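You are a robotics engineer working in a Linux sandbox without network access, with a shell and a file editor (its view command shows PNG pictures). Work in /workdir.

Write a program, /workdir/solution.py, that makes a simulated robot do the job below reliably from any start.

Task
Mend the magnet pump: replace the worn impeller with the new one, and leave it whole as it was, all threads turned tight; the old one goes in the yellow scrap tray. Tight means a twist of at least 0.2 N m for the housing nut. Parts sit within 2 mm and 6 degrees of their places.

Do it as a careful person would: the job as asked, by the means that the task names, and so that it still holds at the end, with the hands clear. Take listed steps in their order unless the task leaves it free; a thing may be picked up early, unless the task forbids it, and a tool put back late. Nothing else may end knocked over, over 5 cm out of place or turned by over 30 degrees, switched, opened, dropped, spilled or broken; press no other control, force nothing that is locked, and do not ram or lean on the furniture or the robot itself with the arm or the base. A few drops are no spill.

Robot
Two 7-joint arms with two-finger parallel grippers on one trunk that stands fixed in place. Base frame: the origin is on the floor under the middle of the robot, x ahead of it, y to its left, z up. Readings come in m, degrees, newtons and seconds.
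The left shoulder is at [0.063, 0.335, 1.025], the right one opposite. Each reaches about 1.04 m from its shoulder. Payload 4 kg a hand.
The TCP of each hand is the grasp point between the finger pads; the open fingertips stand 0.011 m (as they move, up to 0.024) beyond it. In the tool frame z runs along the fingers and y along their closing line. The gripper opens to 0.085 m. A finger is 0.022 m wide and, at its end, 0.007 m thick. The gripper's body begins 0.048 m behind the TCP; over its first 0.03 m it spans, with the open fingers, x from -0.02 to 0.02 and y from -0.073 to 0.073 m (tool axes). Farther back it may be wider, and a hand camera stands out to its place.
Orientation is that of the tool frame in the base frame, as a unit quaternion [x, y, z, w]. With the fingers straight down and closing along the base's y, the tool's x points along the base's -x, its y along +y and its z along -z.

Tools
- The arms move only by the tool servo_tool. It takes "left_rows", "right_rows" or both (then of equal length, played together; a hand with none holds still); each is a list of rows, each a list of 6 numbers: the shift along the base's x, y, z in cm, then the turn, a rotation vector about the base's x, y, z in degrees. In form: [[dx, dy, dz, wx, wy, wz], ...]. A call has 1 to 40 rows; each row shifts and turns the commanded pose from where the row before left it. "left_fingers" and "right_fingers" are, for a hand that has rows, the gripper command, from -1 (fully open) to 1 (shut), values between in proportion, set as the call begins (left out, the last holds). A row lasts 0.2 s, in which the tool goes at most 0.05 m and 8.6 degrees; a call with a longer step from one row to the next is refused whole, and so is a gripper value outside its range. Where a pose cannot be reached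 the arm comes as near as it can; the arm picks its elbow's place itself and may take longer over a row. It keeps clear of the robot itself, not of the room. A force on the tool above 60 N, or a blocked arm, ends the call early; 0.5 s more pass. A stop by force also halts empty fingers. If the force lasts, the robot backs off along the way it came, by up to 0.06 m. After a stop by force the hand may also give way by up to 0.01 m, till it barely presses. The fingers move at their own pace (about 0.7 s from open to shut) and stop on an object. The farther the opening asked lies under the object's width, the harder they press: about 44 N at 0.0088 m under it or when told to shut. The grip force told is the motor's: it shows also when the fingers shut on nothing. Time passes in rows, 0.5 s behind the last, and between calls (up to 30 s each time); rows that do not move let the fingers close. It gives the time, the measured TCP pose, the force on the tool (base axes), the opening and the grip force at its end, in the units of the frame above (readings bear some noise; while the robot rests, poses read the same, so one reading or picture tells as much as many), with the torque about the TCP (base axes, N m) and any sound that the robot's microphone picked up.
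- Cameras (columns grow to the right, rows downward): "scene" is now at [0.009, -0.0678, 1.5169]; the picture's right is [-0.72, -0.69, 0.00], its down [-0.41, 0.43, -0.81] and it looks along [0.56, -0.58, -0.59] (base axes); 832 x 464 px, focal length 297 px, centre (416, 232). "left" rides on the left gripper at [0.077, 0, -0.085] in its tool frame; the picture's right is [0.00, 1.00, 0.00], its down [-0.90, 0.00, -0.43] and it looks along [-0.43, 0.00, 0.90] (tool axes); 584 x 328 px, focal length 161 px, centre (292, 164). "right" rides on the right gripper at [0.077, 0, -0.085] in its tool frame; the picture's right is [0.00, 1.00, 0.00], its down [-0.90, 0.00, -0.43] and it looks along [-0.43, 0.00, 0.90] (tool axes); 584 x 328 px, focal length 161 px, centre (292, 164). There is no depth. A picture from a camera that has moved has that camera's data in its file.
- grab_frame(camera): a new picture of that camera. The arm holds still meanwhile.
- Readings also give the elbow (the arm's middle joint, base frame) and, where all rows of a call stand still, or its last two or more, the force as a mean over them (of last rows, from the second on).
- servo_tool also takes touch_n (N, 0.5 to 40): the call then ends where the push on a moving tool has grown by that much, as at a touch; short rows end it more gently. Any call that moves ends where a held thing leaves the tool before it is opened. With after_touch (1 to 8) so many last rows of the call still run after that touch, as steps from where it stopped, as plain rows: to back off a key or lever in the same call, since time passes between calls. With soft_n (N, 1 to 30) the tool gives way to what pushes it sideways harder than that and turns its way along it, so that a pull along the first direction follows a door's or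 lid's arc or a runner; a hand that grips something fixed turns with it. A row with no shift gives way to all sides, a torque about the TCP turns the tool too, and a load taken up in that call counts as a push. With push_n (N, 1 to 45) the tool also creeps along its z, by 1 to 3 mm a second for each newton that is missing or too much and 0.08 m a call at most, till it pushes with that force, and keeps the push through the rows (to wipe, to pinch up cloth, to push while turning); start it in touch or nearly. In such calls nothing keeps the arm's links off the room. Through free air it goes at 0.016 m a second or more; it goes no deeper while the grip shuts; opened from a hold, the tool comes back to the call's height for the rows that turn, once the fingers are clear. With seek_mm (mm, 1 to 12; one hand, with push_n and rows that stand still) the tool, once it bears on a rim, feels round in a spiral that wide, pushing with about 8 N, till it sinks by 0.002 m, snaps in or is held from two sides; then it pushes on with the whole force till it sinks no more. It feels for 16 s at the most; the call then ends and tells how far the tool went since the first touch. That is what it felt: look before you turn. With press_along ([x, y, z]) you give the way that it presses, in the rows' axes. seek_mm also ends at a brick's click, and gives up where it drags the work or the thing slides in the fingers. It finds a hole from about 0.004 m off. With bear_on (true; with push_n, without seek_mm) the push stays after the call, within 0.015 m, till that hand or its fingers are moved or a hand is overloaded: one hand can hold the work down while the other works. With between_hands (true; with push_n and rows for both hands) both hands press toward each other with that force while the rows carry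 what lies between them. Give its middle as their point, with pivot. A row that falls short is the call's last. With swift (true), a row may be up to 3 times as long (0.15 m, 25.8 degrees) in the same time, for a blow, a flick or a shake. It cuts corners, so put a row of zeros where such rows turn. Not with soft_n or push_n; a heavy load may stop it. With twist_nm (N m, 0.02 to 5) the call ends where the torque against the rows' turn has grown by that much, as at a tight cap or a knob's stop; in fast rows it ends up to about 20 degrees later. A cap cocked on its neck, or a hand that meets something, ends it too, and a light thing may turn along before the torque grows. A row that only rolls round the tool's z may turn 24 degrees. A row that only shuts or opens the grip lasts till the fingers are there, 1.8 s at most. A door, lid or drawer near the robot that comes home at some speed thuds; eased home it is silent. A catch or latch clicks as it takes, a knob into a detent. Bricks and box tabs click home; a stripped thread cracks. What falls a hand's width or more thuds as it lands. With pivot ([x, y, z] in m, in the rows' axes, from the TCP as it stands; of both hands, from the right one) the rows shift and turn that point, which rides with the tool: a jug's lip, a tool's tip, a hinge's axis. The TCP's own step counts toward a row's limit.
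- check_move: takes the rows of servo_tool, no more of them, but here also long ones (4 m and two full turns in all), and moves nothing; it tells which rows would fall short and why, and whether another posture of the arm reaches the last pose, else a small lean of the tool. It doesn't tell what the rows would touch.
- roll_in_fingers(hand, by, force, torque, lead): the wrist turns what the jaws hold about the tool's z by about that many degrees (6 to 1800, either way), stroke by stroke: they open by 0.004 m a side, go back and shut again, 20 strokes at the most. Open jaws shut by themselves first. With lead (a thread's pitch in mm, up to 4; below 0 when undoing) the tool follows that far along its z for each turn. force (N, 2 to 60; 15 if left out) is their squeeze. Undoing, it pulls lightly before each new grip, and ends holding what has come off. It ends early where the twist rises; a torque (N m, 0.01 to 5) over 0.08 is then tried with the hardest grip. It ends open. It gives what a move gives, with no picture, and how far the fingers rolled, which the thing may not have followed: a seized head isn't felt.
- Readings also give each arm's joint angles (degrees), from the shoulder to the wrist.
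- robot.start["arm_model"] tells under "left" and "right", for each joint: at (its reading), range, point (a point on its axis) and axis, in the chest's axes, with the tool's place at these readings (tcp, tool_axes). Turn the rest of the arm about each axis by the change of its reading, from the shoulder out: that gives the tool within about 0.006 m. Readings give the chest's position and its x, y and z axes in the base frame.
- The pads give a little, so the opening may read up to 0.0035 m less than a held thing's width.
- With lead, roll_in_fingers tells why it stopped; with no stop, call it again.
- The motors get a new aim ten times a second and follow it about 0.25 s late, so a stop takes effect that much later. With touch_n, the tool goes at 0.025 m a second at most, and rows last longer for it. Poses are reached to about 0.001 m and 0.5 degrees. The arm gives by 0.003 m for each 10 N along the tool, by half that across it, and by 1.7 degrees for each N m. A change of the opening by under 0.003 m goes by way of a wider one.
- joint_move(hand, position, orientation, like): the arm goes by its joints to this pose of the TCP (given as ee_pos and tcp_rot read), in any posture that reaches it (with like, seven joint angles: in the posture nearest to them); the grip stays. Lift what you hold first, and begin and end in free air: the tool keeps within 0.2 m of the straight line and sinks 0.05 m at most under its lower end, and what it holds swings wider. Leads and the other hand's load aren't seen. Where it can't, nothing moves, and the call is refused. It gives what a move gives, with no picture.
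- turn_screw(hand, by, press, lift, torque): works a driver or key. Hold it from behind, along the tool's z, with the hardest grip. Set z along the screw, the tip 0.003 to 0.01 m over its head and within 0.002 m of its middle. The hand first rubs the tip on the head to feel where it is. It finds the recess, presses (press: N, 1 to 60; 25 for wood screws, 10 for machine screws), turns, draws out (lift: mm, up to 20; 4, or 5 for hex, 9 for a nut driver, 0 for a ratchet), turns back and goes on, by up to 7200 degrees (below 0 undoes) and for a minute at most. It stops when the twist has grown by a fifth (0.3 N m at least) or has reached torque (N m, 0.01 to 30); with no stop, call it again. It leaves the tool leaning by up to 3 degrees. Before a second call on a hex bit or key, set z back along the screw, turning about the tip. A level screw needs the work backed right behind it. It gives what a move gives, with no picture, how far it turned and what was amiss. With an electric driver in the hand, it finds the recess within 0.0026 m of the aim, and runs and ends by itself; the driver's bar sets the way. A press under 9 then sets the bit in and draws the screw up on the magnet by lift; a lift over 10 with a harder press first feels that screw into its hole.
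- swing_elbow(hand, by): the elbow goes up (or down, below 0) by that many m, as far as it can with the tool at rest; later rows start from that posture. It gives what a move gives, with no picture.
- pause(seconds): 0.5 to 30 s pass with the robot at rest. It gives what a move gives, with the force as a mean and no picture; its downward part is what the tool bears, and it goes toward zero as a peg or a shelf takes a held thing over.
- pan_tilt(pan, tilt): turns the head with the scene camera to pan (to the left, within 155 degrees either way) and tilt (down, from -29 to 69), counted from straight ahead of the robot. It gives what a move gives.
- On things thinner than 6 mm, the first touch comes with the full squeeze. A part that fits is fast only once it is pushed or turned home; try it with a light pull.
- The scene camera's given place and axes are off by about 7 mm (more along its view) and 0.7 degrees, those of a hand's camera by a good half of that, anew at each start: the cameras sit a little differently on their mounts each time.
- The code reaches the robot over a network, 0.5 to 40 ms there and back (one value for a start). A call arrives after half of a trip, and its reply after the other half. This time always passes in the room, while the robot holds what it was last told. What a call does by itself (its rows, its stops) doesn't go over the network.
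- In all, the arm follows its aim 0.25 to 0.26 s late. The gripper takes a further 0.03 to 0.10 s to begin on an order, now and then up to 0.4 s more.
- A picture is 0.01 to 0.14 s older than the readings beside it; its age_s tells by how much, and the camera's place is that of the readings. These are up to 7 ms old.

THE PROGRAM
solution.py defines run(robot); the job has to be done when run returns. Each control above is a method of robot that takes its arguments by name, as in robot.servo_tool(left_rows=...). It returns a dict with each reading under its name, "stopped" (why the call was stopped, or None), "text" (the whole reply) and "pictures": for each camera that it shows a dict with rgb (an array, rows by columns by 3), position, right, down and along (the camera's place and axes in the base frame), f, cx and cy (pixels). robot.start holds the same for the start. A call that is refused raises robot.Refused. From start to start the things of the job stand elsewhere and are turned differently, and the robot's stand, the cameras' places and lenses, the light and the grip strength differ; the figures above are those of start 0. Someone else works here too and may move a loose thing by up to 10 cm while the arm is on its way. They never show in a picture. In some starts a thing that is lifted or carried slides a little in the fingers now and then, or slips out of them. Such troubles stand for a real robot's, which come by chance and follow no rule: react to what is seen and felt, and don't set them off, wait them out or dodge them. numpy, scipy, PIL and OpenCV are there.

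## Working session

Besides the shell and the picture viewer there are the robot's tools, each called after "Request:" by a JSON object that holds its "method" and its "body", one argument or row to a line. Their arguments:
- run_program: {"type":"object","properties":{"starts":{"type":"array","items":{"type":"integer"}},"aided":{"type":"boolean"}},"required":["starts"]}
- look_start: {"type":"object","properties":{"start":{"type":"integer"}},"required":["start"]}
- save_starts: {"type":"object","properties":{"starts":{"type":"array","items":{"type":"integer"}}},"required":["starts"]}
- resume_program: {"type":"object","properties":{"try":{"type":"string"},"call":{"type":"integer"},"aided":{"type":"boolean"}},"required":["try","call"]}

Start 0 reads:
t: 0.0
left_ee_pos: [0.5433, 0.012, 1.0765]
left_tcp_rot: [0.0, 1.0, 0.0, 0.0]
left_contact_force: [-0.4, 0.0, -0.3]
left_ft_torque: [0.0, -0.01, 0.02]
left_gripper_width: 0.0852
left_gripper_force: 0.0
left_joint angles: [30.5, 39.6, -7.2, 44.1, 4.6, 96.5, 144.5]
left_elbow: [0.2934, 0.2016, 1.3486]
right_ee_pos: [0.4275, -0.3366, 1.0995]
right_tcp_rot: [0.001, 1.0, 0.0, 0.001]
right_contact_force: [0.2, 0.2, -0.1]
right_ft_torque: [0.02, 0.01, 0.01]
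right_gripper_width: 0.0853
right_gripper_force: 0.1
right_joint angles: [119.8, -37.3, 77.0, 90.2, 36.6, 97.6, 139.6]
right_elbow: [0.1934, -0.5432, 1.3645]
chest position: [-0.0001, 0.0, 1.0249]
chest axes: [[1.0, 0.0, 0.0], [0.0, 1.0, 0.0], [0.0, 0.0, 1.0]]
head pan, tilt: [-46.2, 36.3]
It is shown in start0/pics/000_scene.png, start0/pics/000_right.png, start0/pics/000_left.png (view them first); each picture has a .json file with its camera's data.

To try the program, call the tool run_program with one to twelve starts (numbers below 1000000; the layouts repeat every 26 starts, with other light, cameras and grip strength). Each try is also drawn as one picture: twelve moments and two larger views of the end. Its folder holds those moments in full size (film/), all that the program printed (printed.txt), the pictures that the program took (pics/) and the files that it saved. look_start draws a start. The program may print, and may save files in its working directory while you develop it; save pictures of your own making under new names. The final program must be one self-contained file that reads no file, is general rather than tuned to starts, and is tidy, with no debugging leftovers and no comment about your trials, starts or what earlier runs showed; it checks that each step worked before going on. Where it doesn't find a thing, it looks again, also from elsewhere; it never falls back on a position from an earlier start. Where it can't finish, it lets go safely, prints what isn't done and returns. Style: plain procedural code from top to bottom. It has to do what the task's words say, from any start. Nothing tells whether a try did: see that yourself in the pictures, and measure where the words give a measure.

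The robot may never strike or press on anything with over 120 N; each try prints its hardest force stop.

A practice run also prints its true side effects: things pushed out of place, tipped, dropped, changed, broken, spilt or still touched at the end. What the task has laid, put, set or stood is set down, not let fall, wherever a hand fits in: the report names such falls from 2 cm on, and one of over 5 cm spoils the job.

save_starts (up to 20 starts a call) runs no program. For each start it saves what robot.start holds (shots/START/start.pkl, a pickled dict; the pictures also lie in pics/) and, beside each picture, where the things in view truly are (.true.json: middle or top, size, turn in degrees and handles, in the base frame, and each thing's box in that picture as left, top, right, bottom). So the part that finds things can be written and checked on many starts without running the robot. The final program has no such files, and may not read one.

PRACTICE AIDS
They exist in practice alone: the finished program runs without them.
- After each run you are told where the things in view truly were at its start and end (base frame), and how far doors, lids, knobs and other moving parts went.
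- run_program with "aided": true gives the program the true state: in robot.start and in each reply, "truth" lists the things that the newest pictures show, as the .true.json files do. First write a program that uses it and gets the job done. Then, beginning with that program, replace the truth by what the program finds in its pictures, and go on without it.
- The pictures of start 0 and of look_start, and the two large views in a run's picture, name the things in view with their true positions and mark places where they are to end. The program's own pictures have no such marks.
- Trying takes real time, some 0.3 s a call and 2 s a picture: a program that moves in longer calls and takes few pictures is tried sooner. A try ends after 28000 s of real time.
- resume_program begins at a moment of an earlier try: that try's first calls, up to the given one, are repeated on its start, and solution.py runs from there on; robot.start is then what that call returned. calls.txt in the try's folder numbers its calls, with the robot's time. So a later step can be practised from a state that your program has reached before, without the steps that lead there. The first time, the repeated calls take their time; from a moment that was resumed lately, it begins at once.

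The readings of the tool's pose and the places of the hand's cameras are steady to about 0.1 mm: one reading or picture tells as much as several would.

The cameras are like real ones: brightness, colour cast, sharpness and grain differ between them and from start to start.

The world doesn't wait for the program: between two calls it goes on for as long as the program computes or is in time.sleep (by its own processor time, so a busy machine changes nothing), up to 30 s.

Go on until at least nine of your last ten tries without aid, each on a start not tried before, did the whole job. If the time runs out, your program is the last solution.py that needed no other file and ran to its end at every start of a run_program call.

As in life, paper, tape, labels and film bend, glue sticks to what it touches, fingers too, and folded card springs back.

```bash
cd /workdir; ls -laR . | head -50; cat start0/pics/*.json; nproc; free -g; python3 -c "import cv2, scipy, numpy; print(cv2.__version__, scipy.__version__, numpy.__version__)"
```

```text
.:
total 16
drwxr-xr-x  4 agent agent 4096 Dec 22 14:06 .
drwxr-xr-x 22 root  root  4096 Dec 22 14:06 ..
drwxr-xr-x  2 agent agent 4096 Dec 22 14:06 pics
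drwxr-xr-x  3 agent agent 4096 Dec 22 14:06 start0

./pics:
total 8
drwxr-xr-x 2 agent agent 4096 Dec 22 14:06 .
drwxr-xr-x 4 agent agent 4096 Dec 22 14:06 ..

./start0:
total 12
drwxr-xr-x 3 agent agent 4096 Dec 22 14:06 .
drwxr-xr-x 4 agent agent 4096 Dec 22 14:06 ..
drwxr-xr-x 2 agent agent 4096 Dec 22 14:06 pics

./start0/pics:
total 1080
drwxr-xr-x 2 agent agent   4096 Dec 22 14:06 .
drwxr-xr-x 3 agent agent   4096 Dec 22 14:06 ..
-rw-r--r-- 1 agent agent    196 Jan  1  1970 000_left.json
-rw-r--r-- 1 agent agent 271661 Jan  1  1970 000_left.png
-rw-r--r-- 1 agent agent    197 Jan  1  1970 000_right.json
-rw-r--r-- 1 agent agent 297300 Jan  1  1970 000_right.png
-rw-r--r-- 1 agent agent    196 Jan  1  1970 000_scene.json
-rw-r--r-- 1 agent agent 508674 Jan  1  1970 000_scene.png
{"position": [0.4663, 0.0115, 1.1606], "right": [0.0005, 1.0, 0.0002], "down": [0.9023, -0.0005, 0.4311], "along": [0.4311, -0.0001, -0.9023], "f": 161.4, "cx": 292.0, "cy": 164.0, "age_s": 0.022}{"position": [0.3499, -0.3356, 1.1842], "right": [0.0018, 1.0, 0.0005], "down": [0.9015, -0.0018, 0.4327], "along": [0.4327, -0.0003, -0.9015], "f": 161.4, "cx": 292.0, "cy": 164.0, "age_s": 0.052}{"position": [0.009, -0.0678, 1.5169], "right": [-0.7219, -0.692, 0.0], "down": [-0.4096, 0.4273, -0.806], "along": [0.5578, -0.5818, -0.5919], "f": 296.6, "cx": 416.0, "cy": 232.0, "age_s": 0.03}2
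               total        used        free      shared  buff/cache   available
Mem:               3           0           3           0           0           3
Swap:              0           0           0
4.12.0 1.16.1 2.3.5
```

View /workdir/start0/pics/000_scene.png

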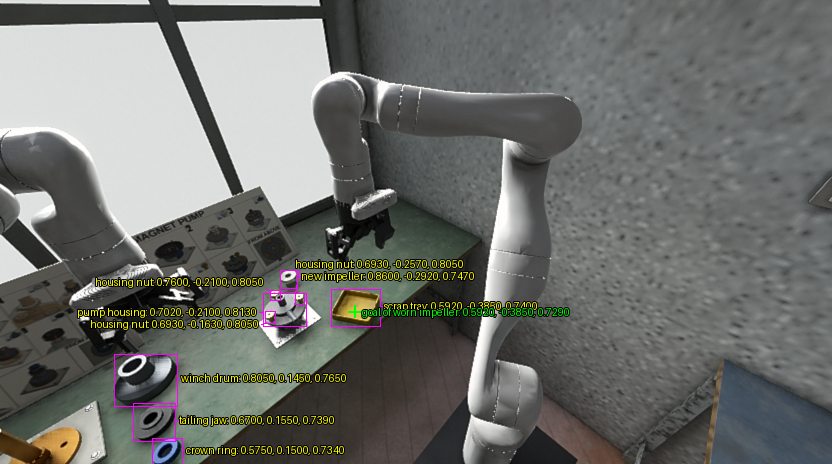

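View /workdir/start0/pics/000_right.png

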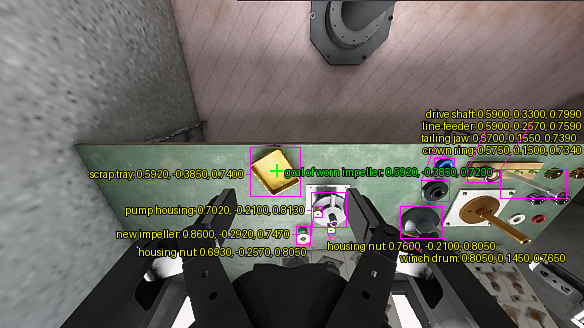

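View /workdir/start0/pics/000_left.png

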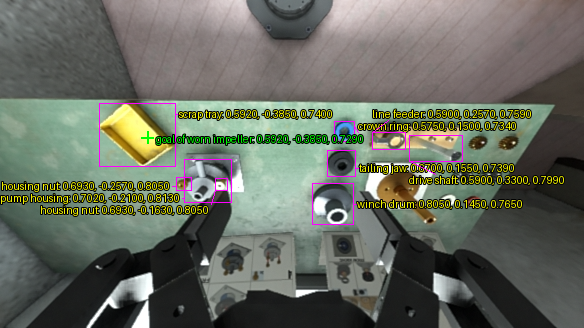

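Request:
{"method": "save_starts", "body": {
  "starts": [0,1,2,3,4,5,6,7,8,9,10,11,12]
}}

```text
shots/0: start.pkl, pics/000_scene.true.json, pics/000_right.true.json, pics/000_left.true.json
shots/1: start.pkl, pics/000_scene.true.json, pics/000_right.true.json, pics/000_left.true.json
shots/2: start.pkl, pics/000_scene.true.json, pics/000_right.true.json, pics/000_left.true.json
shots/3: start.pkl, pics/000_scene.true.json, pics/000_right.true.json, pics/000_left.true.json
shots/4: start.pkl, pics/000_scene.true.json, pics/000_right.true.json, pics/000_left.true.json
shots/5: start.pkl, pics/000_scene.true.json, pics/000_right.true.json, pics/000_left.true.json
shots/6: start.pkl, pics/000_scene.true.json, pics/000_right.true.json, pics/000_left.true.json
shots/7: start.pkl, pics/000_scene.true.json, pics/000_right.true.json, pics/000_left.true.json
shots/8: start.pkl, pics/000_scene.true.json, pics/000_right.true.json, pics/000_left.true.json
shots/9: start.pkl, pics/000_scene.true.json, pics/000_right.true.json, pics/000_left.true.json
shots/10: start.pkl, pics/000_scene.true.json, pics/000_right.true.json, pics/000_left.true.json
shots/11: start.pkl, pics/000_scene.true.json, pics/000_right.true.json, pics/000_left.true.json
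shots/12: start.pkl, pics/000_scene.true.json, pics/000_right.true.json, pics/000_left.true.json
```

Request:
{"method": "look_start", "body": {
  "start": 1
}}

```text
t: 0.0
left_ee_pos: [0.4536, 0.0748, 1.0577]
left_tcp_rot: [0.0, 1.0, 0.0, 0.0]
left_contact_force: [-0.4, 0.4, 0.5]
left_ft_torque: [-0.04, -0.02, 0.0]
left_gripper_width: 0.0852
left_gripper_force: 0.0
left_joint angles: [21.2, 23.4, -18.2, 76.1, 7.2, 81.7, 141.0]
left_elbow: [0.2162, 0.2752, 1.4127]
right_ee_pos: [0.482, -0.4115, 1.0284]
right_tcp_rot: [0.0, 1.0, 0.0, 0.0]
right_contact_force: [0.8, 1.2, 0.4]
right_ft_torque: [0.01, 0.02, 0.0]
right_gripper_width: 0.0853
right_gripper_force: 0.1
right_joint angles: [30.1, 24.9, 61.4, 90.0, -22.2, 78.3, -146.3]
right_elbow: [0.2217, -0.2461, 1.4069]
chest position: [0.0, 0.0001, 1.0248]
chest axes: [[1.0, 0.0, 0.0], [0.0, 1.0, 0.0], [0.0, 0.0, 1.0]]
head pan, tilt: [-14.4, 35.2]
pictures: runs/002_start1/pics/000_scene.png, runs/002_start1/pics/000_right.png, runs/002_start1/pics/000_left.png
```

```bash
cd /workdir; ls -R shots/0 runs; cat shots/0/pics/000_scene.true.json; echo; cat shots/0/pics/000_right.true.json; python3 -c "
import pickle
s=pickle.load(open('shots/0/start.pkl','rb'))
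for k,v in s.items():
    if k=='pictures':
        for c,p in v.items(): print(c,{a:(b.shape if a=='rgb' else b) for a,b in p.items()})
    else: print(k,repr(v))
"
```

```text
runs:
002_start1

runs/002_start1:
pics

runs/002_start1/pics:
000_left.json
000_left.png
000_right.json
000_right.png
000_scene.json
000_scene.png

shots/0:
pics
start.pkl

shots/0/pics:
000_left.json
000_left.png
000_left.true.json
000_right.json
000_right.png
000_right.true.json
000_scene.json
000_scene.png
000_scene.true.json
{"time_s": 0.0, "things": [{"name": "new impeller", "centre": [0.86, -0.292, 0.747], "size": [0.052, 0.052, 0.044], "yaw": 144.0, "tilt": 0, "foot_top_z": [0.725, 0.769], "box": [280, 270, 297, 288]}, {"name": "pump housing", "centre": [0.702, -0.21, 0.813], "size": [0.122, 0.138, 0.056], "yaw": -90.0, "tilt": 0, "foot_top_z": [0.785, 0.841], "box": [263, 293, 306, 326]}, {"name": "housing nut", "centre": [0.76, -0.21, 0.805], "size": [0.025, 0.025, 0.029], "yaw": -90.0, "tilt": 0, "foot_top_z": [0.791, 0.82], "box": [270, 290, 280, 300]}, {"name": "housing nut", "centre": [0.693, -0.163, 0.805], "size": [0.025, 0.025, 0.029], "yaw": -90.0, "tilt": 0, "foot_top_z": [0.791, 0.82], "box": [265, 311, 275, 323]}, {"name": "housing nut", "centre": [0.693, -0.257, 0.805], "size": [0.025, 0.025, 0.029], "yaw": -90.0, "tilt": 0, "foot_top_z": [0.791, 0.82], "box": [295, 293, 304, 304]}, {"name": "yellow scrap tray", "top": [0.592, -0.385, 0.729], "size": [0.124, 0.104], "yaw": 32.0}, {"name": "crown ring", "centre": [0.575, 0.15, 0.734], "size": [0.048, 0.048, 0.018], "yaw": -90.0, "tilt": 0, "foot_top_z": [0.725, 0.743], "box": [152, 438, 182, 464]}, {"name": "tailing jaw", "centre": [0.67, 0.155, 0.739], "size": [0.076, 0.076, 0.027], "yaw": -90.0, "tilt": 0, "foot_top_z": [0.725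, 0.752], "box": [133, 403, 175, 441]}, {"name": "line feeder", "centre": [0.59, 0.257, 0.759], "size": [0.068, 0.042, 0.031], "yaw": -90.0, "tilt": 0, "foot_top_z": [0.744, 0.775]}, {"name": "scrap tray", "centre": [0.592, -0.385, 0.74], "size": [0.13, 0.11, 0.03], "yaw": 32.0, "tilt": 0, "foot_top_z": [0.725, 0.755], "box": [331, 289, 380, 326]}, {"name": "drive shaft", "centre": [0.59, 0.33, 0.799], "size": [0.021, 0.021, 0.14], "yaw": -90.0, "tilt": 0, "foot_top_z": [0.729, 0.869]}, {"name": "winch drum", "centre": [0.805, 0.145, 0.765], "size": [0.126, 0.126, 0.08], "yaw": -90.0, "tilt": 0, "foot_top_z": [0.725, 0.805], "box": [114, 354, 177, 406]}]}
{"time_s": 0.0, "things": [{"name": "new impeller", "centre": [0.86, -0.292, 0.747], "size": [0.052, 0.052, 0.044], "yaw": 144.0, "tilt": 0, "foot_top_z": [0.725, 0.769], "box": [296, 226, 310, 244]}, {"name": "pump housing", "centre": [0.702, -0.21, 0.813], "size": [0.122, 0.138, 0.056], "yaw": -90.0, "tilt": 0, "foot_top_z": [0.785, 0.841], "box": [311, 192, 346, 227]}, {"name": "housing nut", "centre": [0.76, -0.21, 0.805], "size": [0.025, 0.025, 0.029], "yaw": -90.0, "tilt": 0, "foot_top_z": [0.791, 0.82], "box": [327, 223, 335, 233]}, {"name": "housing nut", "centre": [0.693, -0.163, 0.805], "size": [0.025, 0.025, 0.029], "yaw": -90.0, "tilt": 0, "foot_top_z": [0.791, 0.82]}, {"name": "housing nut", "centre": [0.693, -0.257, 0.805], "size": [0.025, 0.025, 0.029], "yaw": -90.0, "tilt": 0, "foot_top_z": [0.791, 0.82], "box": [313, 206, 322, 217]}, {"name": "yellow scrap tray", "top": [0.592, -0.385, 0.729], "size": [0.124, 0.104], "yaw": 32.0}, {"name": "crown ring", "centre": [0.575, 0.15, 0.734], "size": [0.048, 0.048, 0.018], "yaw": -90.0, "tilt": 0, "foot_top_z": [0.725, 0.743], "box": [434, 158, 454, 174]}, {"name":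 "tailing jaw", "centre": [0.67, 0.155, 0.739], "size": [0.076, 0.076, 0.027], "yaw": -90.0, "tilt": 0, "foot_top_z": [0.725, 0.752], "box": [421, 180, 449, 201]}, {"name": "line feeder", "centre": [0.59, 0.257, 0.759], "size": [0.068, 0.042, 0.031], "yaw": -90.0, "tilt": 0, "foot_top_z": [0.744, 0.775], "box": [467, 169, 501, 182]}, {"name": "scrap tray", "centre": [0.592, -0.385, 0.74], "size": [0.13, 0.11, 0.03], "yaw": 32.0, "tilt": 0, "foot_top_z": [0.725, 0.755], "box": [250, 147, 300, 196]}, {"name": "drive shaft", "centre": [0.59, 0.33, 0.799], "size": [0.021, 0.021, 0.14], "yaw": -90.0, "tilt": 0, "foot_top_z": [0.729, 0.869], "box": [500, 169, 566, 198]}, {"name": "winch drum", "centre": [0.805, 0.145, 0.765], "size": [0.126, 0.126, 0.08], "yaw": -90.0, "tilt": 0, "foot_top_z": [0.725, 0.805], "box": [400, 206, 442, 238]}]}stopped None
text 't: 0.0\nleft_ee_pos: [0.5433, 0.012, 1.0765]\nleft_tcp_rot: [0.0, 1.0, 0.0, 0.0]\nleft_contact_force: [-0.4, 0.0, -0.3]\nleft_ft_torque: [0.0, -0.01, 0.02]\nleft_gripper_width: 0.0852\nleft_gripper_force: 0.0\nleft_joint angles: [30.5, 39.6, -7.2, 44.1, 4.6, 96.5, 144.5]\nleft_elbow: [0.2934, 0.2016, 1.3486]\nright_ee_pos: [0.4275, -0.3366, 1.0995]\nright_tcp_rot: [0.001, 1.0, 0.0, 0.001]\nright_contact_force: [0.2, 0.2, -0.1]\nright_ft_torque: [0.02, 0.01, 0.01]\nright_gripper_width: 0.0853\nright_gripper_force: 0.1\nright_joint angles: [119.8, -37.3, 77.0, 90.2, 36.6, 97.6, 139.6]\nright_elbow: [0.1934, -0.5432, 1.3645]\nchest position: [-0.0001, 0.0, 1.0249]\nchest axes: [[1.0, 0.0, 0.0], [0.0, 1.0, 0.0], [0.0, 0.0, 1.0]]\nhead pan, tilt: [-46.2, 36.3]'
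t 0.0
left_ee_pos [0.5433, 0.012, 1.0765]
left_tcp_rot [0.0, 1.0, 0.0, 0.0]
left_contact_force [-0.4, 0.0, -0.3]
left_ft_torque [0.0, -0.01, 0.02]
left_gripper_width 0.0852
left_gripper_force 0.0
left_joint angles [30.5, 39.6, -7.2, 44.1, 4.6, 96.5, 144.5]
left_elbow [0.2934, 0.2016, 1.3486]
right_ee_pos [0.4275, -0.3366, 1.0995]
right_tcp_rot [0.001, 1.0, 0.0, 0.001]
right_contact_force [0.2, 0.2, -0.1]
right_ft_torque [0.02, 0.01, 0.01]
right_gripper_width 0.0853
right_gripper_force 0.1
right_joint angles [119.8, -37.3, 77.0, 90.2, 36.6, 97.6, 139.6]
right_elbow [0.1934, -0.5432, 1.3645]
chest position [-0.0001, 0.0, 1.0249]
chest axes [[1.0, 0.0, 0.0], [0.0, 1.0, 0.0], [0.0, 0.0, 1.0]]
head pan, tilt [-46.2, 36.3]
scene {'position': array([ 0.009 , -0.0678,  1.5169]), 'right': array([-0.7219, -0.692 ,  0.    ]), 'down': array([-0.4096,  0.4273, -0.806 ]), 'along': array([ 0.5578, -0.5818, -0.5919]), 'f': 296.6, 'cx': 416.0, 'cy': 232.0, 'age_s': 0.03, 'rgb': (464, 832, 3)}
right {'position': array([ 0.3499, -0.3356,  1.1842]), 'right': array([1.8e-03, 1.0e+00, 5.0e-04]), 'down': array([ 0.9015, -0.0018,  0.4327]), 'along': array([ 4.327e-01, -3.000e-04, -9.015e-01]), 'f': 161.4, 'cx': 292.0, 'cy': 164.0, 'age_s': 0.052, 'rgb': (328, 584, 3)}
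left {'position': array([0.4663, 0.0115, 1.1606]), 'right': array([5.e-04, 1.e+00, 2.e-04]), 'down': array([ 9.023e-01, -5.000e-04,  4.311e-01]), 'along': array([ 4.311e-01, -1.000e-04, -9.023e-01]), 'f': 161.4, 'cx': 292.0, 'cy': 164.0, 'age_s': 0.022, 'rgb': (328, 584, 3)}
arm_model {'left': {'at': [30.52, 39.55, -7.17, 44.13, 4.59, 96.51, 144.47], 'range': [[-175.0, 175.0], [-126.0, 126.0], [-175.0, 175.0], [2.0, 145.0], [-175.0, 175.0], [-117.0, 117.0], [-175.0, 175.0]], 'point': [[0.06, 0.33, -0.1284], [0.0627, 0.3346, 0.0], [0.1814, 0.2721, 0.1622], [0.2931, 0.1989, 0.3249], [0.4578, 0.0734, 0.3491], [0.5434, 0.0121, 0.3611], [0.5433, 0.012, 0.1936]], 'axis': [[0.0, 0.0, -1.0], [0.5078, 0.8615, 0.0], [0.5486, -0.3234, 0.771], [0.5867, 0.8059, -0.0794], [0.8085, -0.5774, 0.1134], [0.5812, 0.8138, 0.0001], [0.0, 0.0001, -1.0]], 'slides': [False, False, False, False, False, False, False], 'tcp': [0.5433, 0.012, 0.0516], 'tool_axes': [[-1.0, 0.0, 0.0], [0.0, 1.0, 0.0001], [0.0, 0.0001, -1.0]]}, 'right': {'at': [119.77, -37.28, 77.01, 90.17, 36.6, 97.61, 139.65], 'range': [[-175.0, 175.0], [-126.0, 126.0], [-175.0, 175.0], [2.0, 145.0], [-175.0, 175.0], [-117.0, 117.0], [-175.0, 175.0]], 'point': [[0.06, -0.33, -0.1284], [0.0647, -0.3273, 0.0], [0.1335, -0.4348, 0.1674], [0.1931, -0.5418, 0.3385], [0.347, -0.4047, 0.3702], [0.4269, -0.3367, 0.3844], [0.4271, -0.3365, 0.2169]], 'axis': [[0.0, 0.0, 1.0], [-0.868, -0.4966, 0.0], [-0.3008, 0.5258, -0.7956], [-0.5801, 0.5613, 0.5903], [-0.756, -0.6407, -0.1338], [-0.6464, 0.763, -0.0007], [-0.0015, -0.0003, 1.0]], 'slides': [False, False, False, False, False, False, False], 'tcp': [0.4273, -0.3365, 0.0749], 'tool_axes': [[-1.0, 0.0013, -0.0015], [0.0013, 1.0, 0.0003], [0.0015, 0.0003, -1.0]]}}
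```

View /workdir/runs/002_start1/pics/000_scene.png

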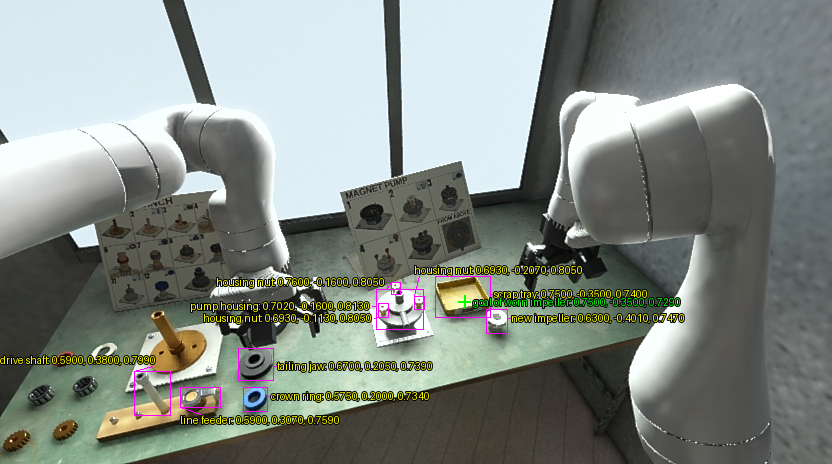

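Request:
{"method": "save_starts", "body": {
  "starts": [13,14,15,16,17,18,19,20,21,22,23,24,25,26,27,52]
}}

```text
shots/13: start.pkl, pics/000_scene.true.json, pics/000_right.true.json, pics/000_left.true.json
shots/14: start.pkl, pics/000_scene.true.json, pics/000_right.true.json, pics/000_left.true.json
shots/15: start.pkl, pics/000_scene.true.json, pics/000_right.true.json, pics/000_left.true.json
shots/16: start.pkl, pics/000_scene.true.json, pics/000_right.true.json, pics/000_left.true.json
shots/17: start.pkl, pics/000_scene.true.json, pics/000_right.true.json, pics/000_left.true.json
shots/18: start.pkl, pics/000_scene.true.json, pics/000_right.true.json, pics/000_left.true.json
shots/19: start.pkl, pics/000_scene.true.json, pics/000_right.true.json, pics/000_left.true.json
shots/20: start.pkl, pics/000_scene.true.json, pics/000_right.true.json, pics/000_left.true.json
shots/21: start.pkl, pics/000_scene.true.json, pics/000_right.true.json, pics/000_left.true.json
shots/22: start.pkl, pics/000_scene.true.json, pics/000_right.true.json, pics/000_left.true.json
shots/23: start.pkl, pics/000_scene.true.json, pics/000_right.true.json, pics/000_left.true.json
shots/24: start.pkl, pics/000_scene.true.json, pics/000_right.true.json, pics/000_left.true.json
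shots/25: start.pkl, pics/000_scene.true.json, pics/000_right.true.json, pics/000_left.true.json
shots/26: start.pkl, pics/000_scene.true.json, pics/000_right.true.json, pics/000_left.true.json
shots/27: start.pkl, pics/000_scene.true.json, pics/000_right.true.json, pics/000_left.true.json
shots/52: start.pkl, pics/000_scene.true.json, pics/000_right.true.json, pics/000_left.true.json
```

```bash
cd /workdir; cat > tab.py <<'E'
import json,glob,pickle,os
for s in sorted(int(x) for x in os.listdir('shots')):
    th={}
    for f in glob.glob(f'shots/{s}/pics/*.true.json'):
        for t in json.load(open(f))['things']:
            th[(t['name'],tuple(t.get('centre',t.get('top'))))]=t
    st=pickle.load(open(f'shots/{s}/start.pkl','rb'))
    print(s,'R',st['right_ee_pos'],'L',st['left_ee_pos'],st['head pan, tilt'], 'f',st['pictures']['scene']['f'],st['pictures']['right']['f'],st['pictures']['left']['f'], st['chest position'])
    for k,t in sorted(th.items()):
        if any(w in k[0] for w in('impeller','housing','scrap tray','drum')) and 'yellow' not in k[0]: print('    ',k,t['yaw'],t['size'])
    print('     others',sorted({k[0] for k in th}))
E
python3 tab.py
```

```text
0 R [0.4275, -0.3366, 1.0995] L [0.5433, 0.012, 1.0765] [-46.2, 36.3] f 296.6 161.4 161.4 [-0.0001, 0.0, 1.0249]
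     ('housing nut', (0.693, -0.257, 0.805)) -90.0 [0.025, 0.025, 0.029]
     ('housing nut', (0.693, -0.163, 0.805)) -90.0 [0.025, 0.025, 0.029]
     ('housing nut', (0.76, -0.21, 0.805)) -90.0 [0.025, 0.025, 0.029]
     ('new impeller', (0.86, -0.292, 0.747)) 144.0 [0.052, 0.052, 0.044]
     ('pump housing', (0.702, -0.21, 0.813)) -90.0 [0.122, 0.138, 0.056]
     ('scrap tray', (0.592, -0.385, 0.74)) 32.0 [0.13, 0.11, 0.03]
     ('winch drum', (0.805, 0.145, 0.765)) -90.0 [0.126, 0.126, 0.08]
     others ['crown ring', 'drive shaft', 'housing nut', 'line feeder', 'new impeller', 'pump housing', 'scrap tray', 'tailing jaw', 'winch drum', 'yellow scrap tray']
1 R [0.482, -0.4115, 1.0284] L [0.4536, 0.0748, 1.0577] [-14.4, 35.2] f 376.2 161.4 161.4 [0.0, 0.0001, 1.0248]
     ('housing nut', (0.693, -0.207, 0.805)) -90.0 [0.025, 0.025, 0.029]
     ('housing nut', (0.693, -0.113, 0.805)) -90.0 [0.025, 0.025, 0.029]
     ('housing nut', (0.76, -0.16, 0.805)) -90.0 [0.025, 0.025, 0.029]
     ('new impeller', (0.63, -0.401, 0.747)) -27.0 [0.052, 0.052, 0.044]
     ('pump housing', (0.702, -0.16, 0.813)) -90.0 [0.122, 0.138, 0.056]
     ('scrap tray', (0.75, -0.35, 0.74)) -90.0 [0.13, 0.11, 0.03]
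     others ['crown ring', 'drive shaft', 'housing nut', 'line feeder', 'new impeller', 'pump housing', 'scrap tray', 'tailing jaw', 'yellow scrap tray']
2 R [0.4222, -0.3429, 1.0894] L [0.4489, 0.0999, 1.0559] [-24.8, 55.4] f 364.6 161.4 161.4 [-0.0, -0.0001, 1.0248]
     ('housing nut', (0.693, -0.207, 0.805)) -90.0 [0.025, 0.025, 0.029]
     ('housing nut', (0.693, -0.113, 0.805)) -90.0 [0.025, 0.025, 0.029]
     ('housing nut', (0.76, -0.16, 0.805)) -90.0 [0.025, 0.025, 0.029]
     ('new impeller', (0.712, 0.01, 0.747)) -157.0 [0.052, 0.052, 0.044]
     ('pump housing', (0.702, -0.16, 0.813)) -90.0 [0.122, 0.138, 0.056]
     ('scrap tray', (0.651, -0.366, 0.74)) 66.0 [0.13, 0.11, 0.03]
     others ['crown ring', 'drive shaft', 'housing nut', 'line feeder', 'new impeller', 'pump housing', 'scrap tray', 'tailing jaw', 'winch parts block', 'yellow scrap tray']
3 R [0.4408, -0.318, 1.0918] L [0.5383, 0.0746, 1.0626] [-2.2, 34.1] f 324.3 161.4 161.4 [0.0001, -0.0, 1.0249]
     ('housing nut', (0.693, -0.207, 0.805)) -90.0 [0.025, 0.025, 0.029]
     ('housing nut', (0.693, -0.113, 0.805)) -90.0 [0.025, 0.025, 0.029]
     ('housing nut', (0.76, -0.16, 0.805)) -90.0 [0.025, 0.025, 0.029]
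     ('new impeller', (0.714, -0.003, 0.747)) 51.0 [0.052, 0.052, 0.044]
     ('pump housing', (0.702, -0.16, 0.813)) -90.0 [0.122, 0.138, 0.056]
     ('winch drum', (0.805, 0.195, 0.765)) -90.0 [0.126, 0.126, 0.08]
     others ['crown ring', 'drive shaft', 'housing nut', 'line feeder', 'new impeller', 'pump housing', 'tailing jaw', 'winch drum', 'winch parts block', 'yellow scrap tray']
4 R [0.4437, -0.3144, 1.1115] L [0.453, 0.0787, 1.0247] [-17.4, 47.9] f 323.5 161.4 161.4 [0.0, -0.0, 1.0248]
     ('housing nut', (0.693, -0.207, 0.805)) -90.0 [0.025, 0.025, 0.029]
     ('housing nut', (0.693, -0.113, 0.805)) -90.0 [0.025, 0.025, 0.029]
     ('housing nut', (0.76, -0.16, 0.805)) -90.0 [0.025, 0.025, 0.029]
     ('new impeller', (0.661, -0.02, 0.747)) -14.0 [0.052, 0.052, 0.044]
     ('pump housing', (0.702, -0.16, 0.813)) -90.0 [0.122, 0.138, 0.056]
     ('scrap tray', (0.68, -0.305, 0.74)) -7.0 [0.13, 0.11, 0.03]
     others ['crown ring', 'drive shaft', 'housing nut', 'line feeder', 'new impeller', 'pump housing', 'scrap tray', 'tailing jaw', 'winch parts block', 'yellow scrap tray']
5 R [0.5108, -0.3639, 1.0312] L [0.5397, 0.0651, 1.0633] [-21.4, 48.4] f 294.0 161.4 161.4 [0.0001, -0.0, 1.0248]
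     ('housing nut', (0.693, -0.207, 0.805)) -90.0 [0.025, 0.025, 0.029]
     ('housing nut', (0.693, -0.113, 0.805)) -90.0 [0.025, 0.025, 0.029]
     ('housing nut', (0.76, -0.16, 0.805)) -90.0 [0.025, 0.025, 0.029]
     ('new impeller', (0.532, -0.323, 0.747)) -113.0 [0.052, 0.052, 0.044]
     ('pump housing', (0.702, -0.16, 0.813)) -90.0 [0.122, 0.138, 0.056]
     ('scrap tray', (0.75, -0.35, 0.74)) -90.0 [0.13, 0.11, 0.03]
     ('winch drum', (0.805, 0.195, 0.765)) -90.0 [0.126, 0.126, 0.08]
     others ['crown ring', 'drive shaft', 'housing nut', 'line feeder', 'new impeller', 'pump housing', 'scrap tray', 'tailing jaw', 'winch drum', 'yellow scrap tray']
6 R [0.4431, -0.3148, 1.0494] L [0.376, 0.0148, 1.0381] [-16.4, 47.5] f 286.8 161.4 161.4 [0.0001, 0.0001, 1.0249]
     ('housing nut', (0.693, -0.207, 0.805)) -90.0 [0.025, 0.025, 0.029]
     ('housing nut', (0.693, -0.113, 0.805)) -90.0 [0.025, 0.025, 0.029]
     ('housing nut', (0.76, -0.16, 0.805)) -90.0 [0.025, 0.025, 0.029]
     ('new impeller', (0.597, -0.377, 0.747)) -143.0 [0.052, 0.052, 0.044]
     ('pump housing', (0.702, -0.16, 0.813)) -90.0 [0.122, 0.138, 0.056]
     ('scrap tray', (0.747, -0.302, 0.74)) -6.0 [0.13, 0.11, 0.03]
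     others ['crown ring', 'housing nut', 'new impeller', 'pump housing', 'scrap tray', 'yellow scrap tray']
7 R [0.4837, -0.5763, 1.0319] L [0.5435, -0.0036, 1.0785] [-26.1, 47.3] f 301.0 161.4 161.4 [0.0001, 0.0001, 1.0248]
     ('housing nut', (0.693, -0.307, 0.805)) -90.0 [0.025, 0.025, 0.029]
     ('housing nut', (0.693, -0.213, 0.805)) -90.0 [0.025, 0.025, 0.029]
     ('housing nut', (0.76, -0.26, 0.805)) -90.0 [0.025, 0.025, 0.029]
     ('new impeller', (0.57, -0.35, 0.747)) -17.0 [0.052, 0.052, 0.044]
     ('pump housing', (0.702, -0.26, 0.813)) -90.0 [0.122, 0.138, 0.056]
     ('scrap tray', (0.702, -0.468, 0.74)) -21.0 [0.13, 0.11, 0.03]
     ('winch drum', (0.805, 0.095, 0.765)) -90.0 [0.126, 0.126, 0.08]
     others ['crown ring', 'drive shaft', 'housing nut', 'line feeder', 'new impeller', 'pump housing', 'scrap tray', 'tailing jaw', 'winch drum', 'winch parts block', 'yellow scrap tray']
8 R [0.4369, -0.3234, 1.0708] L [0.3745, 0.0337, 1.0393] [-15.5, 47.6] f 300.1 161.4 161.4 [0.0002, -0.0001, 1.0246]
     ('housing nut', (0.693, -0.207, 0.805)) -90.0 [0.025, 0.025, 0.029]
     ('housing nut', (0.693, -0.113, 0.805)) -90.0 [0.025, 0.025, 0.029]
     ('housing nut', (0.76, -0.16, 0.805)) -90.0 [0.025, 0.025, 0.029]
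     ('new impeller', (0.608, -0.4, 0.747)) 77.0 [0.052, 0.052, 0.044]
     ('pump housing', (0.702, -0.16, 0.813)) -90.0 [0.122, 0.138, 0.056]
     others ['crown ring', 'housing nut', 'line feeder', 'new impeller', 'pump housing', 'yellow scrap tray']
9 R [0.5083, -0.4277, 1.0728] L [0.4544, 0.0707, 1.0837] [-19.6, 52.3] f 323.9 161.4 161.4 [0.0001, -0.0001, 1.0248]
     ('housing nut', (0.693, -0.207, 0.805)) -90.0 [0.025, 0.025, 0.029]
     ('housing nut', (0.693, -0.113, 0.805)) -90.0 [0.025, 0.025, 0.029]
     ('housing nut', (0.76, -0.16, 0.805)) -90.0 [0.025, 0.025, 0.029]
     ('new impeller', (0.767, -0.29, 0.747)) 21.0 [0.052, 0.052, 0.044]
     ('pump housing', (0.702, -0.16, 0.813)) -90.0 [0.122, 0.138, 0.056]
     ('scrap tray', (0.616, -0.307, 0.74)) 124.0 [0.13, 0.11, 0.03]
     others ['crown ring', 'drive shaft', 'housing nut', 'line feeder', 'new impeller', 'pump housing', 'scrap tray', 'tailing jaw', 'yellow scrap tray']
10 R [0.4278, -0.3357, 1.063] L [0.4544, 0.0711, 1.0716] [-7.5, 46.6] f 333.3 161.4 161.4 [-0.0001, -0.0, 1.0247]
     ('housing nut', (0.693, -0.207, 0.805)) -90.0 [0.025, 0.025, 0.029]
     ('housing nut', (0.693, -0.113, 0.805)) -90.0 [0.025, 0.025, 0.029]
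     ('housing nut', (0.76, -0.16, 0.805)) -90.0 [0.025, 0.025, 0.029]
     ('new impeller', (0.681, -0.056, 0.747)) -50.0 [0.052, 0.052, 0.044]
     ('pump housing', (0.702, -0.16, 0.813)) -90.0 [0.122, 0.138, 0.056]
     others ['crown ring', 'drive shaft', 'housing nut', 'line feeder', 'new impeller', 'pump housing', 'tailing jaw', 'yellow scrap tray']
11 R [0.457, -0.4293, 1.1127] L [0.5432, -0.0134, 1.0995] [-17.8, 44.4] f 313.6 161.4 161.4 [-0.0, -0.0001, 1.0248]
     ('housing nut', (0.693, -0.307, 0.805)) -90.0 [0.025, 0.025, 0.029]
     ('housing nut', (0.693, -0.213, 0.805)) -90.0 [0.025, 0.025, 0.029]
     ('housing nut', (0.76, -0.26, 0.805)) -90.0 [0.025, 0.025, 0.029]
     ('new impeller', (0.778, -0.139, 0.747)) 16.0 [0.052, 0.052, 0.044]
     ('pump housing', (0.702, -0.26, 0.813)) -90.0 [0.122, 0.138, 0.056]
     ('winch drum', (0.805, 0.095, 0.765)) -90.0 [0.126, 0.126, 0.08]
     others ['crown ring', 'drive shaft', 'housing nut', 'line feeder', 'new impeller', 'pump housing', 'tailing jaw', 'winch drum', 'yellow scrap tray']
12 R [0.4228, -0.4074, 1.1074] L [0.3732, -0.0452, 0.9961] [-30.3, 46.1] f 296.6 161.4 161.4 [-0.0001, 0.0, 1.0248]
     ('housing nut', (0.693, -0.307, 0.805)) -90.0 [0.025, 0.025, 0.029]
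     ('housing nut', (0.693, -0.213, 0.805)) -90.0 [0.025, 0.025, 0.029]
     ('housing nut', (0.76, -0.26, 0.805)) -90.0 [0.025, 0.025, 0.029]
     ('new impeller', (0.613, -0.527, 0.747)) -110.0 [0.052, 0.052, 0.044]
     ('pump housing', (0.702, -0.26, 0.813)) -90.0 [0.122, 0.138, 0.056]
     others ['crown ring', 'drive shaft', 'housing nut', 'line feeder', 'new impeller', 'pump housing', 'tailing jaw', 'yellow scrap tray']
13 R [0.4536, -0.2993, 1.084] L [0.5394, 0.0656, 1.1084] [-11.0, 49.2] f 364.4 161.4 161.4 [0.0, -0.0001, 1.0246]
     ('housing nut', (0.693, -0.207, 0.805)) -90.0 [0.025, 0.025, 0.029]
     ('housing nut', (0.693, -0.113, 0.805)) -90.0 [0.025, 0.025, 0.029]
     ('housing nut', (0.76, -0.16, 0.805)) -90.0 [0.025, 0.025, 0.029]
     ('new impeller', (0.595, -0.137, 0.747)) -108.0 [0.052, 0.052, 0.044]
     ('pump housing', (0.702, -0.16, 0.813)) -90.0 [0.122, 0.138, 0.056]
     others ['crown ring', 'drive shaft', 'housing nut', 'line feeder', 'new impeller', 'pump housing', 'tailing jaw', 'yellow scrap tray']
14 R [0.437, -0.3228, 1.0488] L [0.455, 0.0679, 1.1049] [-8.0, 46.6] f 385.0 161.4 161.4 [-0.0001, 0.0001, 1.0249]
     ('housing nut', (0.693, -0.207, 0.805)) -90.0 [0.025, 0.025, 0.029]
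     ('housing nut', (0.693, -0.113, 0.805)) -90.0 [0.025, 0.025, 0.029]
     ('housing nut', (0.76, -0.16, 0.805)) -90.0 [0.025, 0.025, 0.029]
     ('new impeller', (0.698, 0.003, 0.747)) -75.0 [0.052, 0.052, 0.044]
     ('pump housing', (0.702, -0.16, 0.813)) -90.0 [0.122, 0.138, 0.056]
     ('scrap tray', (0.713, -0.325, 0.74)) -4.0 [0.13, 0.11, 0.03]
     others ['crown ring', 'housing nut', 'line feeder', 'new impeller', 'pump housing', 'scrap tray', 'tailing jaw', 'yellow scrap tray']
15 R [0.4404, -0.4246, 1.0448] L [0.5429, 0.0277, 1.0693] [-37.5, 43.3] f 327.9 161.4 161.4 [0.0001, 0.0001, 1.0248]
     ('housing nut', (0.693, -0.207, 0.805)) -90.0 [0.025, 0.025, 0.029]
     ('housing nut', (0.693, -0.113, 0.805)) -90.0 [0.025, 0.025, 0.029]
     ('housing nut', (0.76, -0.16, 0.805)) -90.0 [0.025, 0.025, 0.029]
     ('new impeller', (0.624, -0.331, 0.747)) -170.0 [0.052, 0.052, 0.044]
     ('pump housing', (0.702, -0.16, 0.813)) -90.0 [0.122, 0.138, 0.056]
     ('winch drum', (0.805, 0.195, 0.765)) -90.0 [0.126, 0.126, 0.08]
     others ['crown ring', 'drive shaft', 'housing nut', 'line feeder', 'new impeller', 'pump housing', 'tailing jaw', 'winch drum', 'yellow scrap tray']
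16 R [0.4429, -0.393, 1.0413] L [0.3733, 0.0463, 1.1232] [-19.0, 48.3] f 383.2 161.4 161.4 [0.0001, -0.0002, 1.0249]
     ('housing nut', (0.693, -0.257, 0.805)) -90.0 [0.025, 0.025, 0.029]
     ('housing nut', (0.693, -0.163, 0.805)) -90.0 [0.025, 0.025, 0.029]
     ('housing nut', (0.76, -0.21, 0.805)) -90.0 [0.025, 0.025, 0.029]
     ('new impeller', (0.568, -0.232, 0.747)) -78.0 [0.052, 0.052, 0.044]
     ('pump housing', (0.702, -0.21, 0.813)) -90.0 [0.122, 0.138, 0.056]
     ('scrap tray', (0.63, -0.447, 0.74)) -24.0 [0.13, 0.11, 0.03]
     others ['housing nut', 'new impeller', 'pump housing', 'scrap tray', 'yellow scrap tray']
17 R [0.4915, -0.417, 1.0224] L [0.542, 0.04, 1.0905] [-39.0, 49.5] f 358.9 161.4 161.4 [0.0, -0.0001, 1.0247]
     ('housing nut', (0.693, -0.207, 0.805)) -90.0 [0.025, 0.025, 0.029]
     ('housing nut', (0.693, -0.113, 0.805)) -90.0 [0.025, 0.025, 0.029]
     ('housing nut', (0.76, -0.16, 0.805)) -90.0 [0.025, 0.025, 0.029]
     ('new impeller', (0.622, -0.361, 0.747)) 24.0 [0.052, 0.052, 0.044]
     ('pump housing', (0.702, -0.16, 0.813)) -90.0 [0.122, 0.138, 0.056]
     ('scrap tray', (0.75, -0.35, 0.74)) -90.0 [0.13, 0.11, 0.03]
     others ['crown ring', 'drive shaft', 'housing nut', 'line feeder', 'new impeller', 'pump housing', 'scrap tray', 'tailing jaw', 'yellow scrap tray']
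18 R [0.4269, -0.3367, 1.0623] L [0.451, 0.0887, 1.1098] [-38.9, 42.3] f 312.0 161.4 161.4 [0.0, 0.0, 1.0246]
     ('housing nut', (0.693, -0.207, 0.805)) -90.0 [0.025, 0.025, 0.029]
     ('housing nut', (0.693, -0.113, 0.805)) -90.0 [0.025, 0.025, 0.029]
     ('housing nut', (0.76, -0.16, 0.805)) -90.0 [0.025, 0.025, 0.029]
     ('new impeller', (0.587, -0.235, 0.747)) 27.0 [0.052, 0.052, 0.044]
     ('pump housing', (0.702, -0.16, 0.813)) -90.0 [0.122, 0.138, 0.056]
     ('scrap tray', (0.646, -0.382, 0.74)) -112.0 [0.13, 0.11, 0.03]
     others ['crown ring', 'drive shaft', 'housing nut', 'line feeder', 'new impeller', 'pump housing', 'scrap tray', 'tailing jaw', 'yellow scrap tray']
19 R [0.4483, -0.399, 1.0834] L [0.5432, -0.0204, 1.0609] [-25.9, 46.6] f 295.2 161.4 161.4 [-0.0001, 0.0001, 1.0248]
     ('housing nut', (0.693, -0.307, 0.805)) -90.0 [0.025, 0.025, 0.029]
     ('housing nut', (0.693, -0.213, 0.805)) -90.0 [0.025, 0.025, 0.029]
     ('housing nut', (0.76, -0.26, 0.805)) -90.0 [0.025, 0.025, 0.029]
     ('new impeller', (0.568, -0.286, 0.747)) -93.0 [0.052, 0.052, 0.044]
     ('pump housing', (0.702, -0.26, 0.813)) -90.0 [0.122, 0.138, 0.056]
     ('scrap tray', (0.622, -0.51, 0.74)) -87.0 [0.13, 0.11, 0.03]
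     ('winch drum', (0.805, 0.095, 0.765)) -90.0 [0.126, 0.126, 0.08]
     others ['crown ring', 'drive shaft', 'housing nut', 'line feeder', 'new impeller', 'pump housing', 'scrap tray', 'tailing jaw', 'winch drum', 'winch parts block', 'yellow scrap tray']
20 R [0.4523, -0.4345, 1.1065] L [0.3758, -0.0185, 1.0589] [-23.1, 45.4] f 331.5 161.4 161.4 [-0.0, -0.0, 1.0248]
     ('housing nut', (0.693, -0.307, 0.805)) -90.0 [0.025, 0.025, 0.029]
     ('housing nut', (0.693, -0.213, 0.805)) -90.0 [0.025, 0.025, 0.029]
     ('housing nut', (0.76, -0.26, 0.805)) -90.0 [0.025, 0.025, 0.029]
     ('new impeller', (0.776, -0.13, 0.747)) 40.0 [0.052, 0.052, 0.044]
     ('pump housing', (0.702, -0.26, 0.813)) -90.0 [0.122, 0.138, 0.056]
     others ['crown ring', 'drive shaft', 'housing nut', 'line feeder', 'new impeller', 'pump housing', 'yellow scrap tray']
21 R [0.47, -0.4122, 1.0752] L [0.3742, 0.0369, 1.0285] [-17.4, 47.2] f 312.7 161.4 161.4 [-0.0001, 0.0001, 1.0248]
     ('housing nut', (0.693, -0.207, 0.805)) -90.0 [0.025, 0.025, 0.029]
     ('housing nut', (0.693, -0.113, 0.805)) -90.0 [0.025, 0.025, 0.029]
     ('housing nut', (0.76, -0.16, 0.805)) -90.0 [0.025, 0.025, 0.029]
     ('new impeller', (0.701, -0.003, 0.747)) 178.0 [0.052, 0.052, 0.044]
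     ('pump housing', (0.702, -0.16, 0.813)) -90.0 [0.122, 0.138, 0.056]
     ('scrap tray', (0.654, -0.317, 0.74)) 173.0 [0.13, 0.11, 0.03]
     others ['crown ring', 'housing nut', 'line feeder', 'new impeller', 'pump housing', 'scrap tray', 'tailing jaw', 'yellow scrap tray']
22 R [0.4693, -0.4157, 1.0716] L [0.539, 0.0675, 1.1178] [-15.0, 48.9] f 291.6 161.4 161.4 [-0.0001, 0.0, 1.0247]
     ('housing nut', (0.693, -0.207, 0.805)) -90.0 [0.025, 0.025, 0.029]
     ('housing nut', (0.693, -0.113, 0.805)) -90.0 [0.025, 0.025, 0.029]
     ('housing nut', (0.76, -0.16, 0.805)) -90.0 [0.025, 0.025, 0.029]
     ('new impeller', (0.561, -0.303, 0.747)) 54.0 [0.052, 0.052, 0.044]
     ('pump housing', (0.702, -0.16, 0.813)) -90.0 [0.122, 0.138, 0.056]
     ('scrap tray', (0.696, -0.354, 0.74)) 165.0 [0.13, 0.11, 0.03]
     others ['crown ring', 'drive shaft', 'housing nut', 'line feeder', 'new impeller', 'pump housing', 'scrap tray', 'tailing jaw', 'yellow scrap tray']
23 R [0.4347, -0.427, 1.1127] L [0.4542, 0.0715, 1.0954] [-18.9, 47.3] f 376.9 161.4 161.4 [0.0001, -0.0, 1.0249]
     ('housing nut', (0.693, -0.257, 0.805)) -90.0 [0.025, 0.025, 0.029]
     ('housing nut', (0.693, -0.163, 0.805)) -90.0 [0.025, 0.025, 0.029]
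     ('housing nut', (0.76, -0.21, 0.805)) -90.0 [0.025, 0.025, 0.029]
     ('new impeller', (0.826, -0.206, 0.747)) 136.0 [0.052, 0.052, 0.044]
     ('pump housing', (0.702, -0.21, 0.813)) -90.0 [0.122, 0.138, 0.056]
     ('scrap tray', (0.592, -0.446, 0.74)) 83.0 [0.13, 0.11, 0.03]
     others ['crown ring', 'drive shaft', 'housing nut', 'line feeder', 'new impeller', 'pump housing', 'scrap tray', 'tailing jaw', 'yellow scrap tray']
24 R [0.4935, -0.4473, 1.0646] L [0.541, 0.0521, 1.099] [-10.1, 50.1] f 300.4 161.4 161.4 [-0.0002, 0.0, 1.0249]
     ('housing nut', (0.693, -0.207, 0.805)) -90.0 [0.025, 0.025, 0.029]
     ('housing nut', (0.693, -0.113, 0.805)) -90.0 [0.025, 0.025, 0.029]
     ('housing nut', (0.76, -0.16, 0.805)) -90.0 [0.025, 0.025, 0.029]
     ('new impeller', (0.569, -0.146, 0.747)) -167.0 [0.052, 0.052, 0.044]
     ('pump housing', (0.702, -0.16, 0.813)) -90.0 [0.122, 0.138, 0.056]
     ('scrap tray', (0.75, -0.35, 0.74)) -90.0 [0.13, 0.11, 0.03]
     others ['crown ring', 'drive shaft', 'housing nut', 'line feeder', 'new impeller', 'pump housing', 'scrap tray', 'tailing jaw', 'yellow scrap tray']
25 R [0.4476, -0.3081, 1.0572] L [0.4515, 0.0868, 1.0339] [-12.4, 48.5] f 279.0 161.4 161.4 [-0.0001, 0.0, 1.0247]
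     ('housing nut', (0.693, -0.207, 0.805)) -90.0 [0.025, 0.025, 0.029]
     ('housing nut', (0.693, -0.113, 0.805)) -90.0 [0.025, 0.025, 0.029]
     ('housing nut', (0.76, -0.16, 0.805)) -90.0 [0.025, 0.025, 0.029]
     ('new impeller', (0.589, -0.268, 0.747)) -72.0 [0.052, 0.052, 0.044]
     ('pump housing', (0.702, -0.16, 0.813)) -90.0 [0.122, 0.138, 0.056]
     ('scrap tray', (0.75, -0.35, 0.74)) -90.0 [0.13, 0.11, 0.03]
     others ['crown ring', 'drive shaft', 'housing nut', 'line feeder', 'new impeller', 'pump housing', 'scrap tray', 'tailing jaw', 'winch parts block', 'yellow scrap tray']
26 R [0.427, -0.3364, 1.1203] L [0.5421, 0.0368, 1.0866] [-20.5, 46.3] f 313.0 161.4 161.4 [0.0001, 0.0002, 1.0247]
     ('housing nut', (0.693, -0.257, 0.805)) -90.0 [0.025, 0.025, 0.029]
     ('housing nut', (0.693, -0.163, 0.805)) -90.0 [0.025, 0.025, 0.029]
     ('housing nut', (0.76, -0.21, 0.805)) -90.0 [0.025, 0.025, 0.029]
     ('new impeller', (0.86, -0.292, 0.747)) 144.0 [0.052, 0.052, 0.044]
     ('pump housing', (0.702, -0.21, 0.813)) -90.0 [0.122, 0.138, 0.056]
     ('scrap tray', (0.592, -0.385, 0.74)) 32.0 [0.13, 0.11, 0.03]
     ('winch drum', (0.805, 0.145, 0.765)) -90.0 [0.126, 0.126, 0.08]
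     others ['crown ring', 'drive shaft', 'housing nut', 'line feeder', 'new impeller', 'pump housing', 'scrap tray', 'tailing jaw', 'winch drum', 'yellow scrap tray']
27 R [0.4678, -0.4745, 1.0372] L [0.3743, 0.0365, 1.018] [-14.2, 47.7] f 285.2 161.4 161.4 [-0.0001, 0.0, 1.0247]
     ('housing nut', (0.693, -0.207, 0.805)) -90.0 [0.025, 0.025, 0.029]
     ('housing nut', (0.693, -0.113, 0.805)) -90.0 [0.025, 0.025, 0.029]
     ('housing nut', (0.76, -0.16, 0.805)) -90.0 [0.025, 0.025, 0.029]
     ('new impeller', (0.63, -0.401, 0.747)) -27.0 [0.052, 0.052, 0.044]
     ('pump housing', (0.702, -0.16, 0.813)) -90.0 [0.122, 0.138, 0.056]
     ('scrap tray', (0.75, -0.35, 0.74)) -90.0 [0.13, 0.11, 0.03]
     others ['crown ring', 'housing nut', 'line feeder', 'new impeller', 'pump housing', 'scrap tray', 'tailing jaw', 'yellow scrap tray']
52 R [0.4038, -0.3637, 1.1141] L [0.454, 0.0725, 1.0761] [-25.8, 46.6] f 346.2 161.4 161.4 [0.0, -0.0, 1.0247]
     ('housing nut', (0.693, -0.257, 0.805)) -90.0 [0.025, 0.025, 0.029]
     ('housing nut', (0.693, -0.163, 0.805)) -90.0 [0.025, 0.025, 0.029]
     ('housing nut', (0.76, -0.21, 0.805)) -90.0 [0.025, 0.025, 0.029]
     ('new impeller', (0.86, -0.292, 0.747)) 144.0 [0.052, 0.052, 0.044]
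     ('pump housing', (0.702, -0.21, 0.813)) -90.0 [0.122, 0.138, 0.056]
     ('scrap tray', (0.592, -0.385, 0.74)) 32.0 [0.13, 0.11, 0.03]
     others ['crown ring', 'drive shaft', 'housing nut', 'line feeder', 'new impeller', 'pump housing', 'scrap tray', 'tailing jaw', 'winch parts block', 'yellow scrap tray']
```

```bash
cd /workdir; cat > geo.py <<'E'
import numpy as np, json, pickle
def cam(j):
    if isinstance(j,str): j=json.load(open(j))
    return {k:(np.array(v) if isinstance(v,list) else v) for k,v in j.items()}
def ray(c,u,v):
    return c['along']+c['right']*(u-c['cx'])/c['f']+c['down']*(v-c['cy'])/c['f']
def onz(c,u,v,z):
    d=ray(c,u,v); return c['position']+d*(z-c['position'][2])/d[2]
def proj(c,P):
    d=np.asarray(P,float)-c['position']; w=d@c['along']
    return np.stack([c['cx']+c['f']*(d@c['right'])/w,c['cy']+c['f']*(d@c['down'])/w],-1)
E
python3 -c "
from geo import *
c=cam('runs/002_start1/pics/000_scene.json')
for p in [(481,250),(358,283)]: print(onz(c,*p,0.725))
for p in [(340,191),(463,161)]: 
  for z in (0.9,0.95): print(onz(c,*p,z))
from PIL import Image
im=Image.open('shots/1/pics/000_scene.png').crop((320,150,540,360)).resize((1100,1050),Image.LANCZOS); im.save('pics/a.png')
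"
```

```text
[ 0.9676264  -0.49244436  0.725     ]
[ 0.90752825 -0.06298286  0.725     ]
[ 1.18283848 -0.05245601  0.9       ]
[ 1.09012485 -0.05011594  0.95      ]
[ 1.30641351 -0.53832533  0.9       ]
[ 1.20371321 -0.49671992  0.95      ]
```

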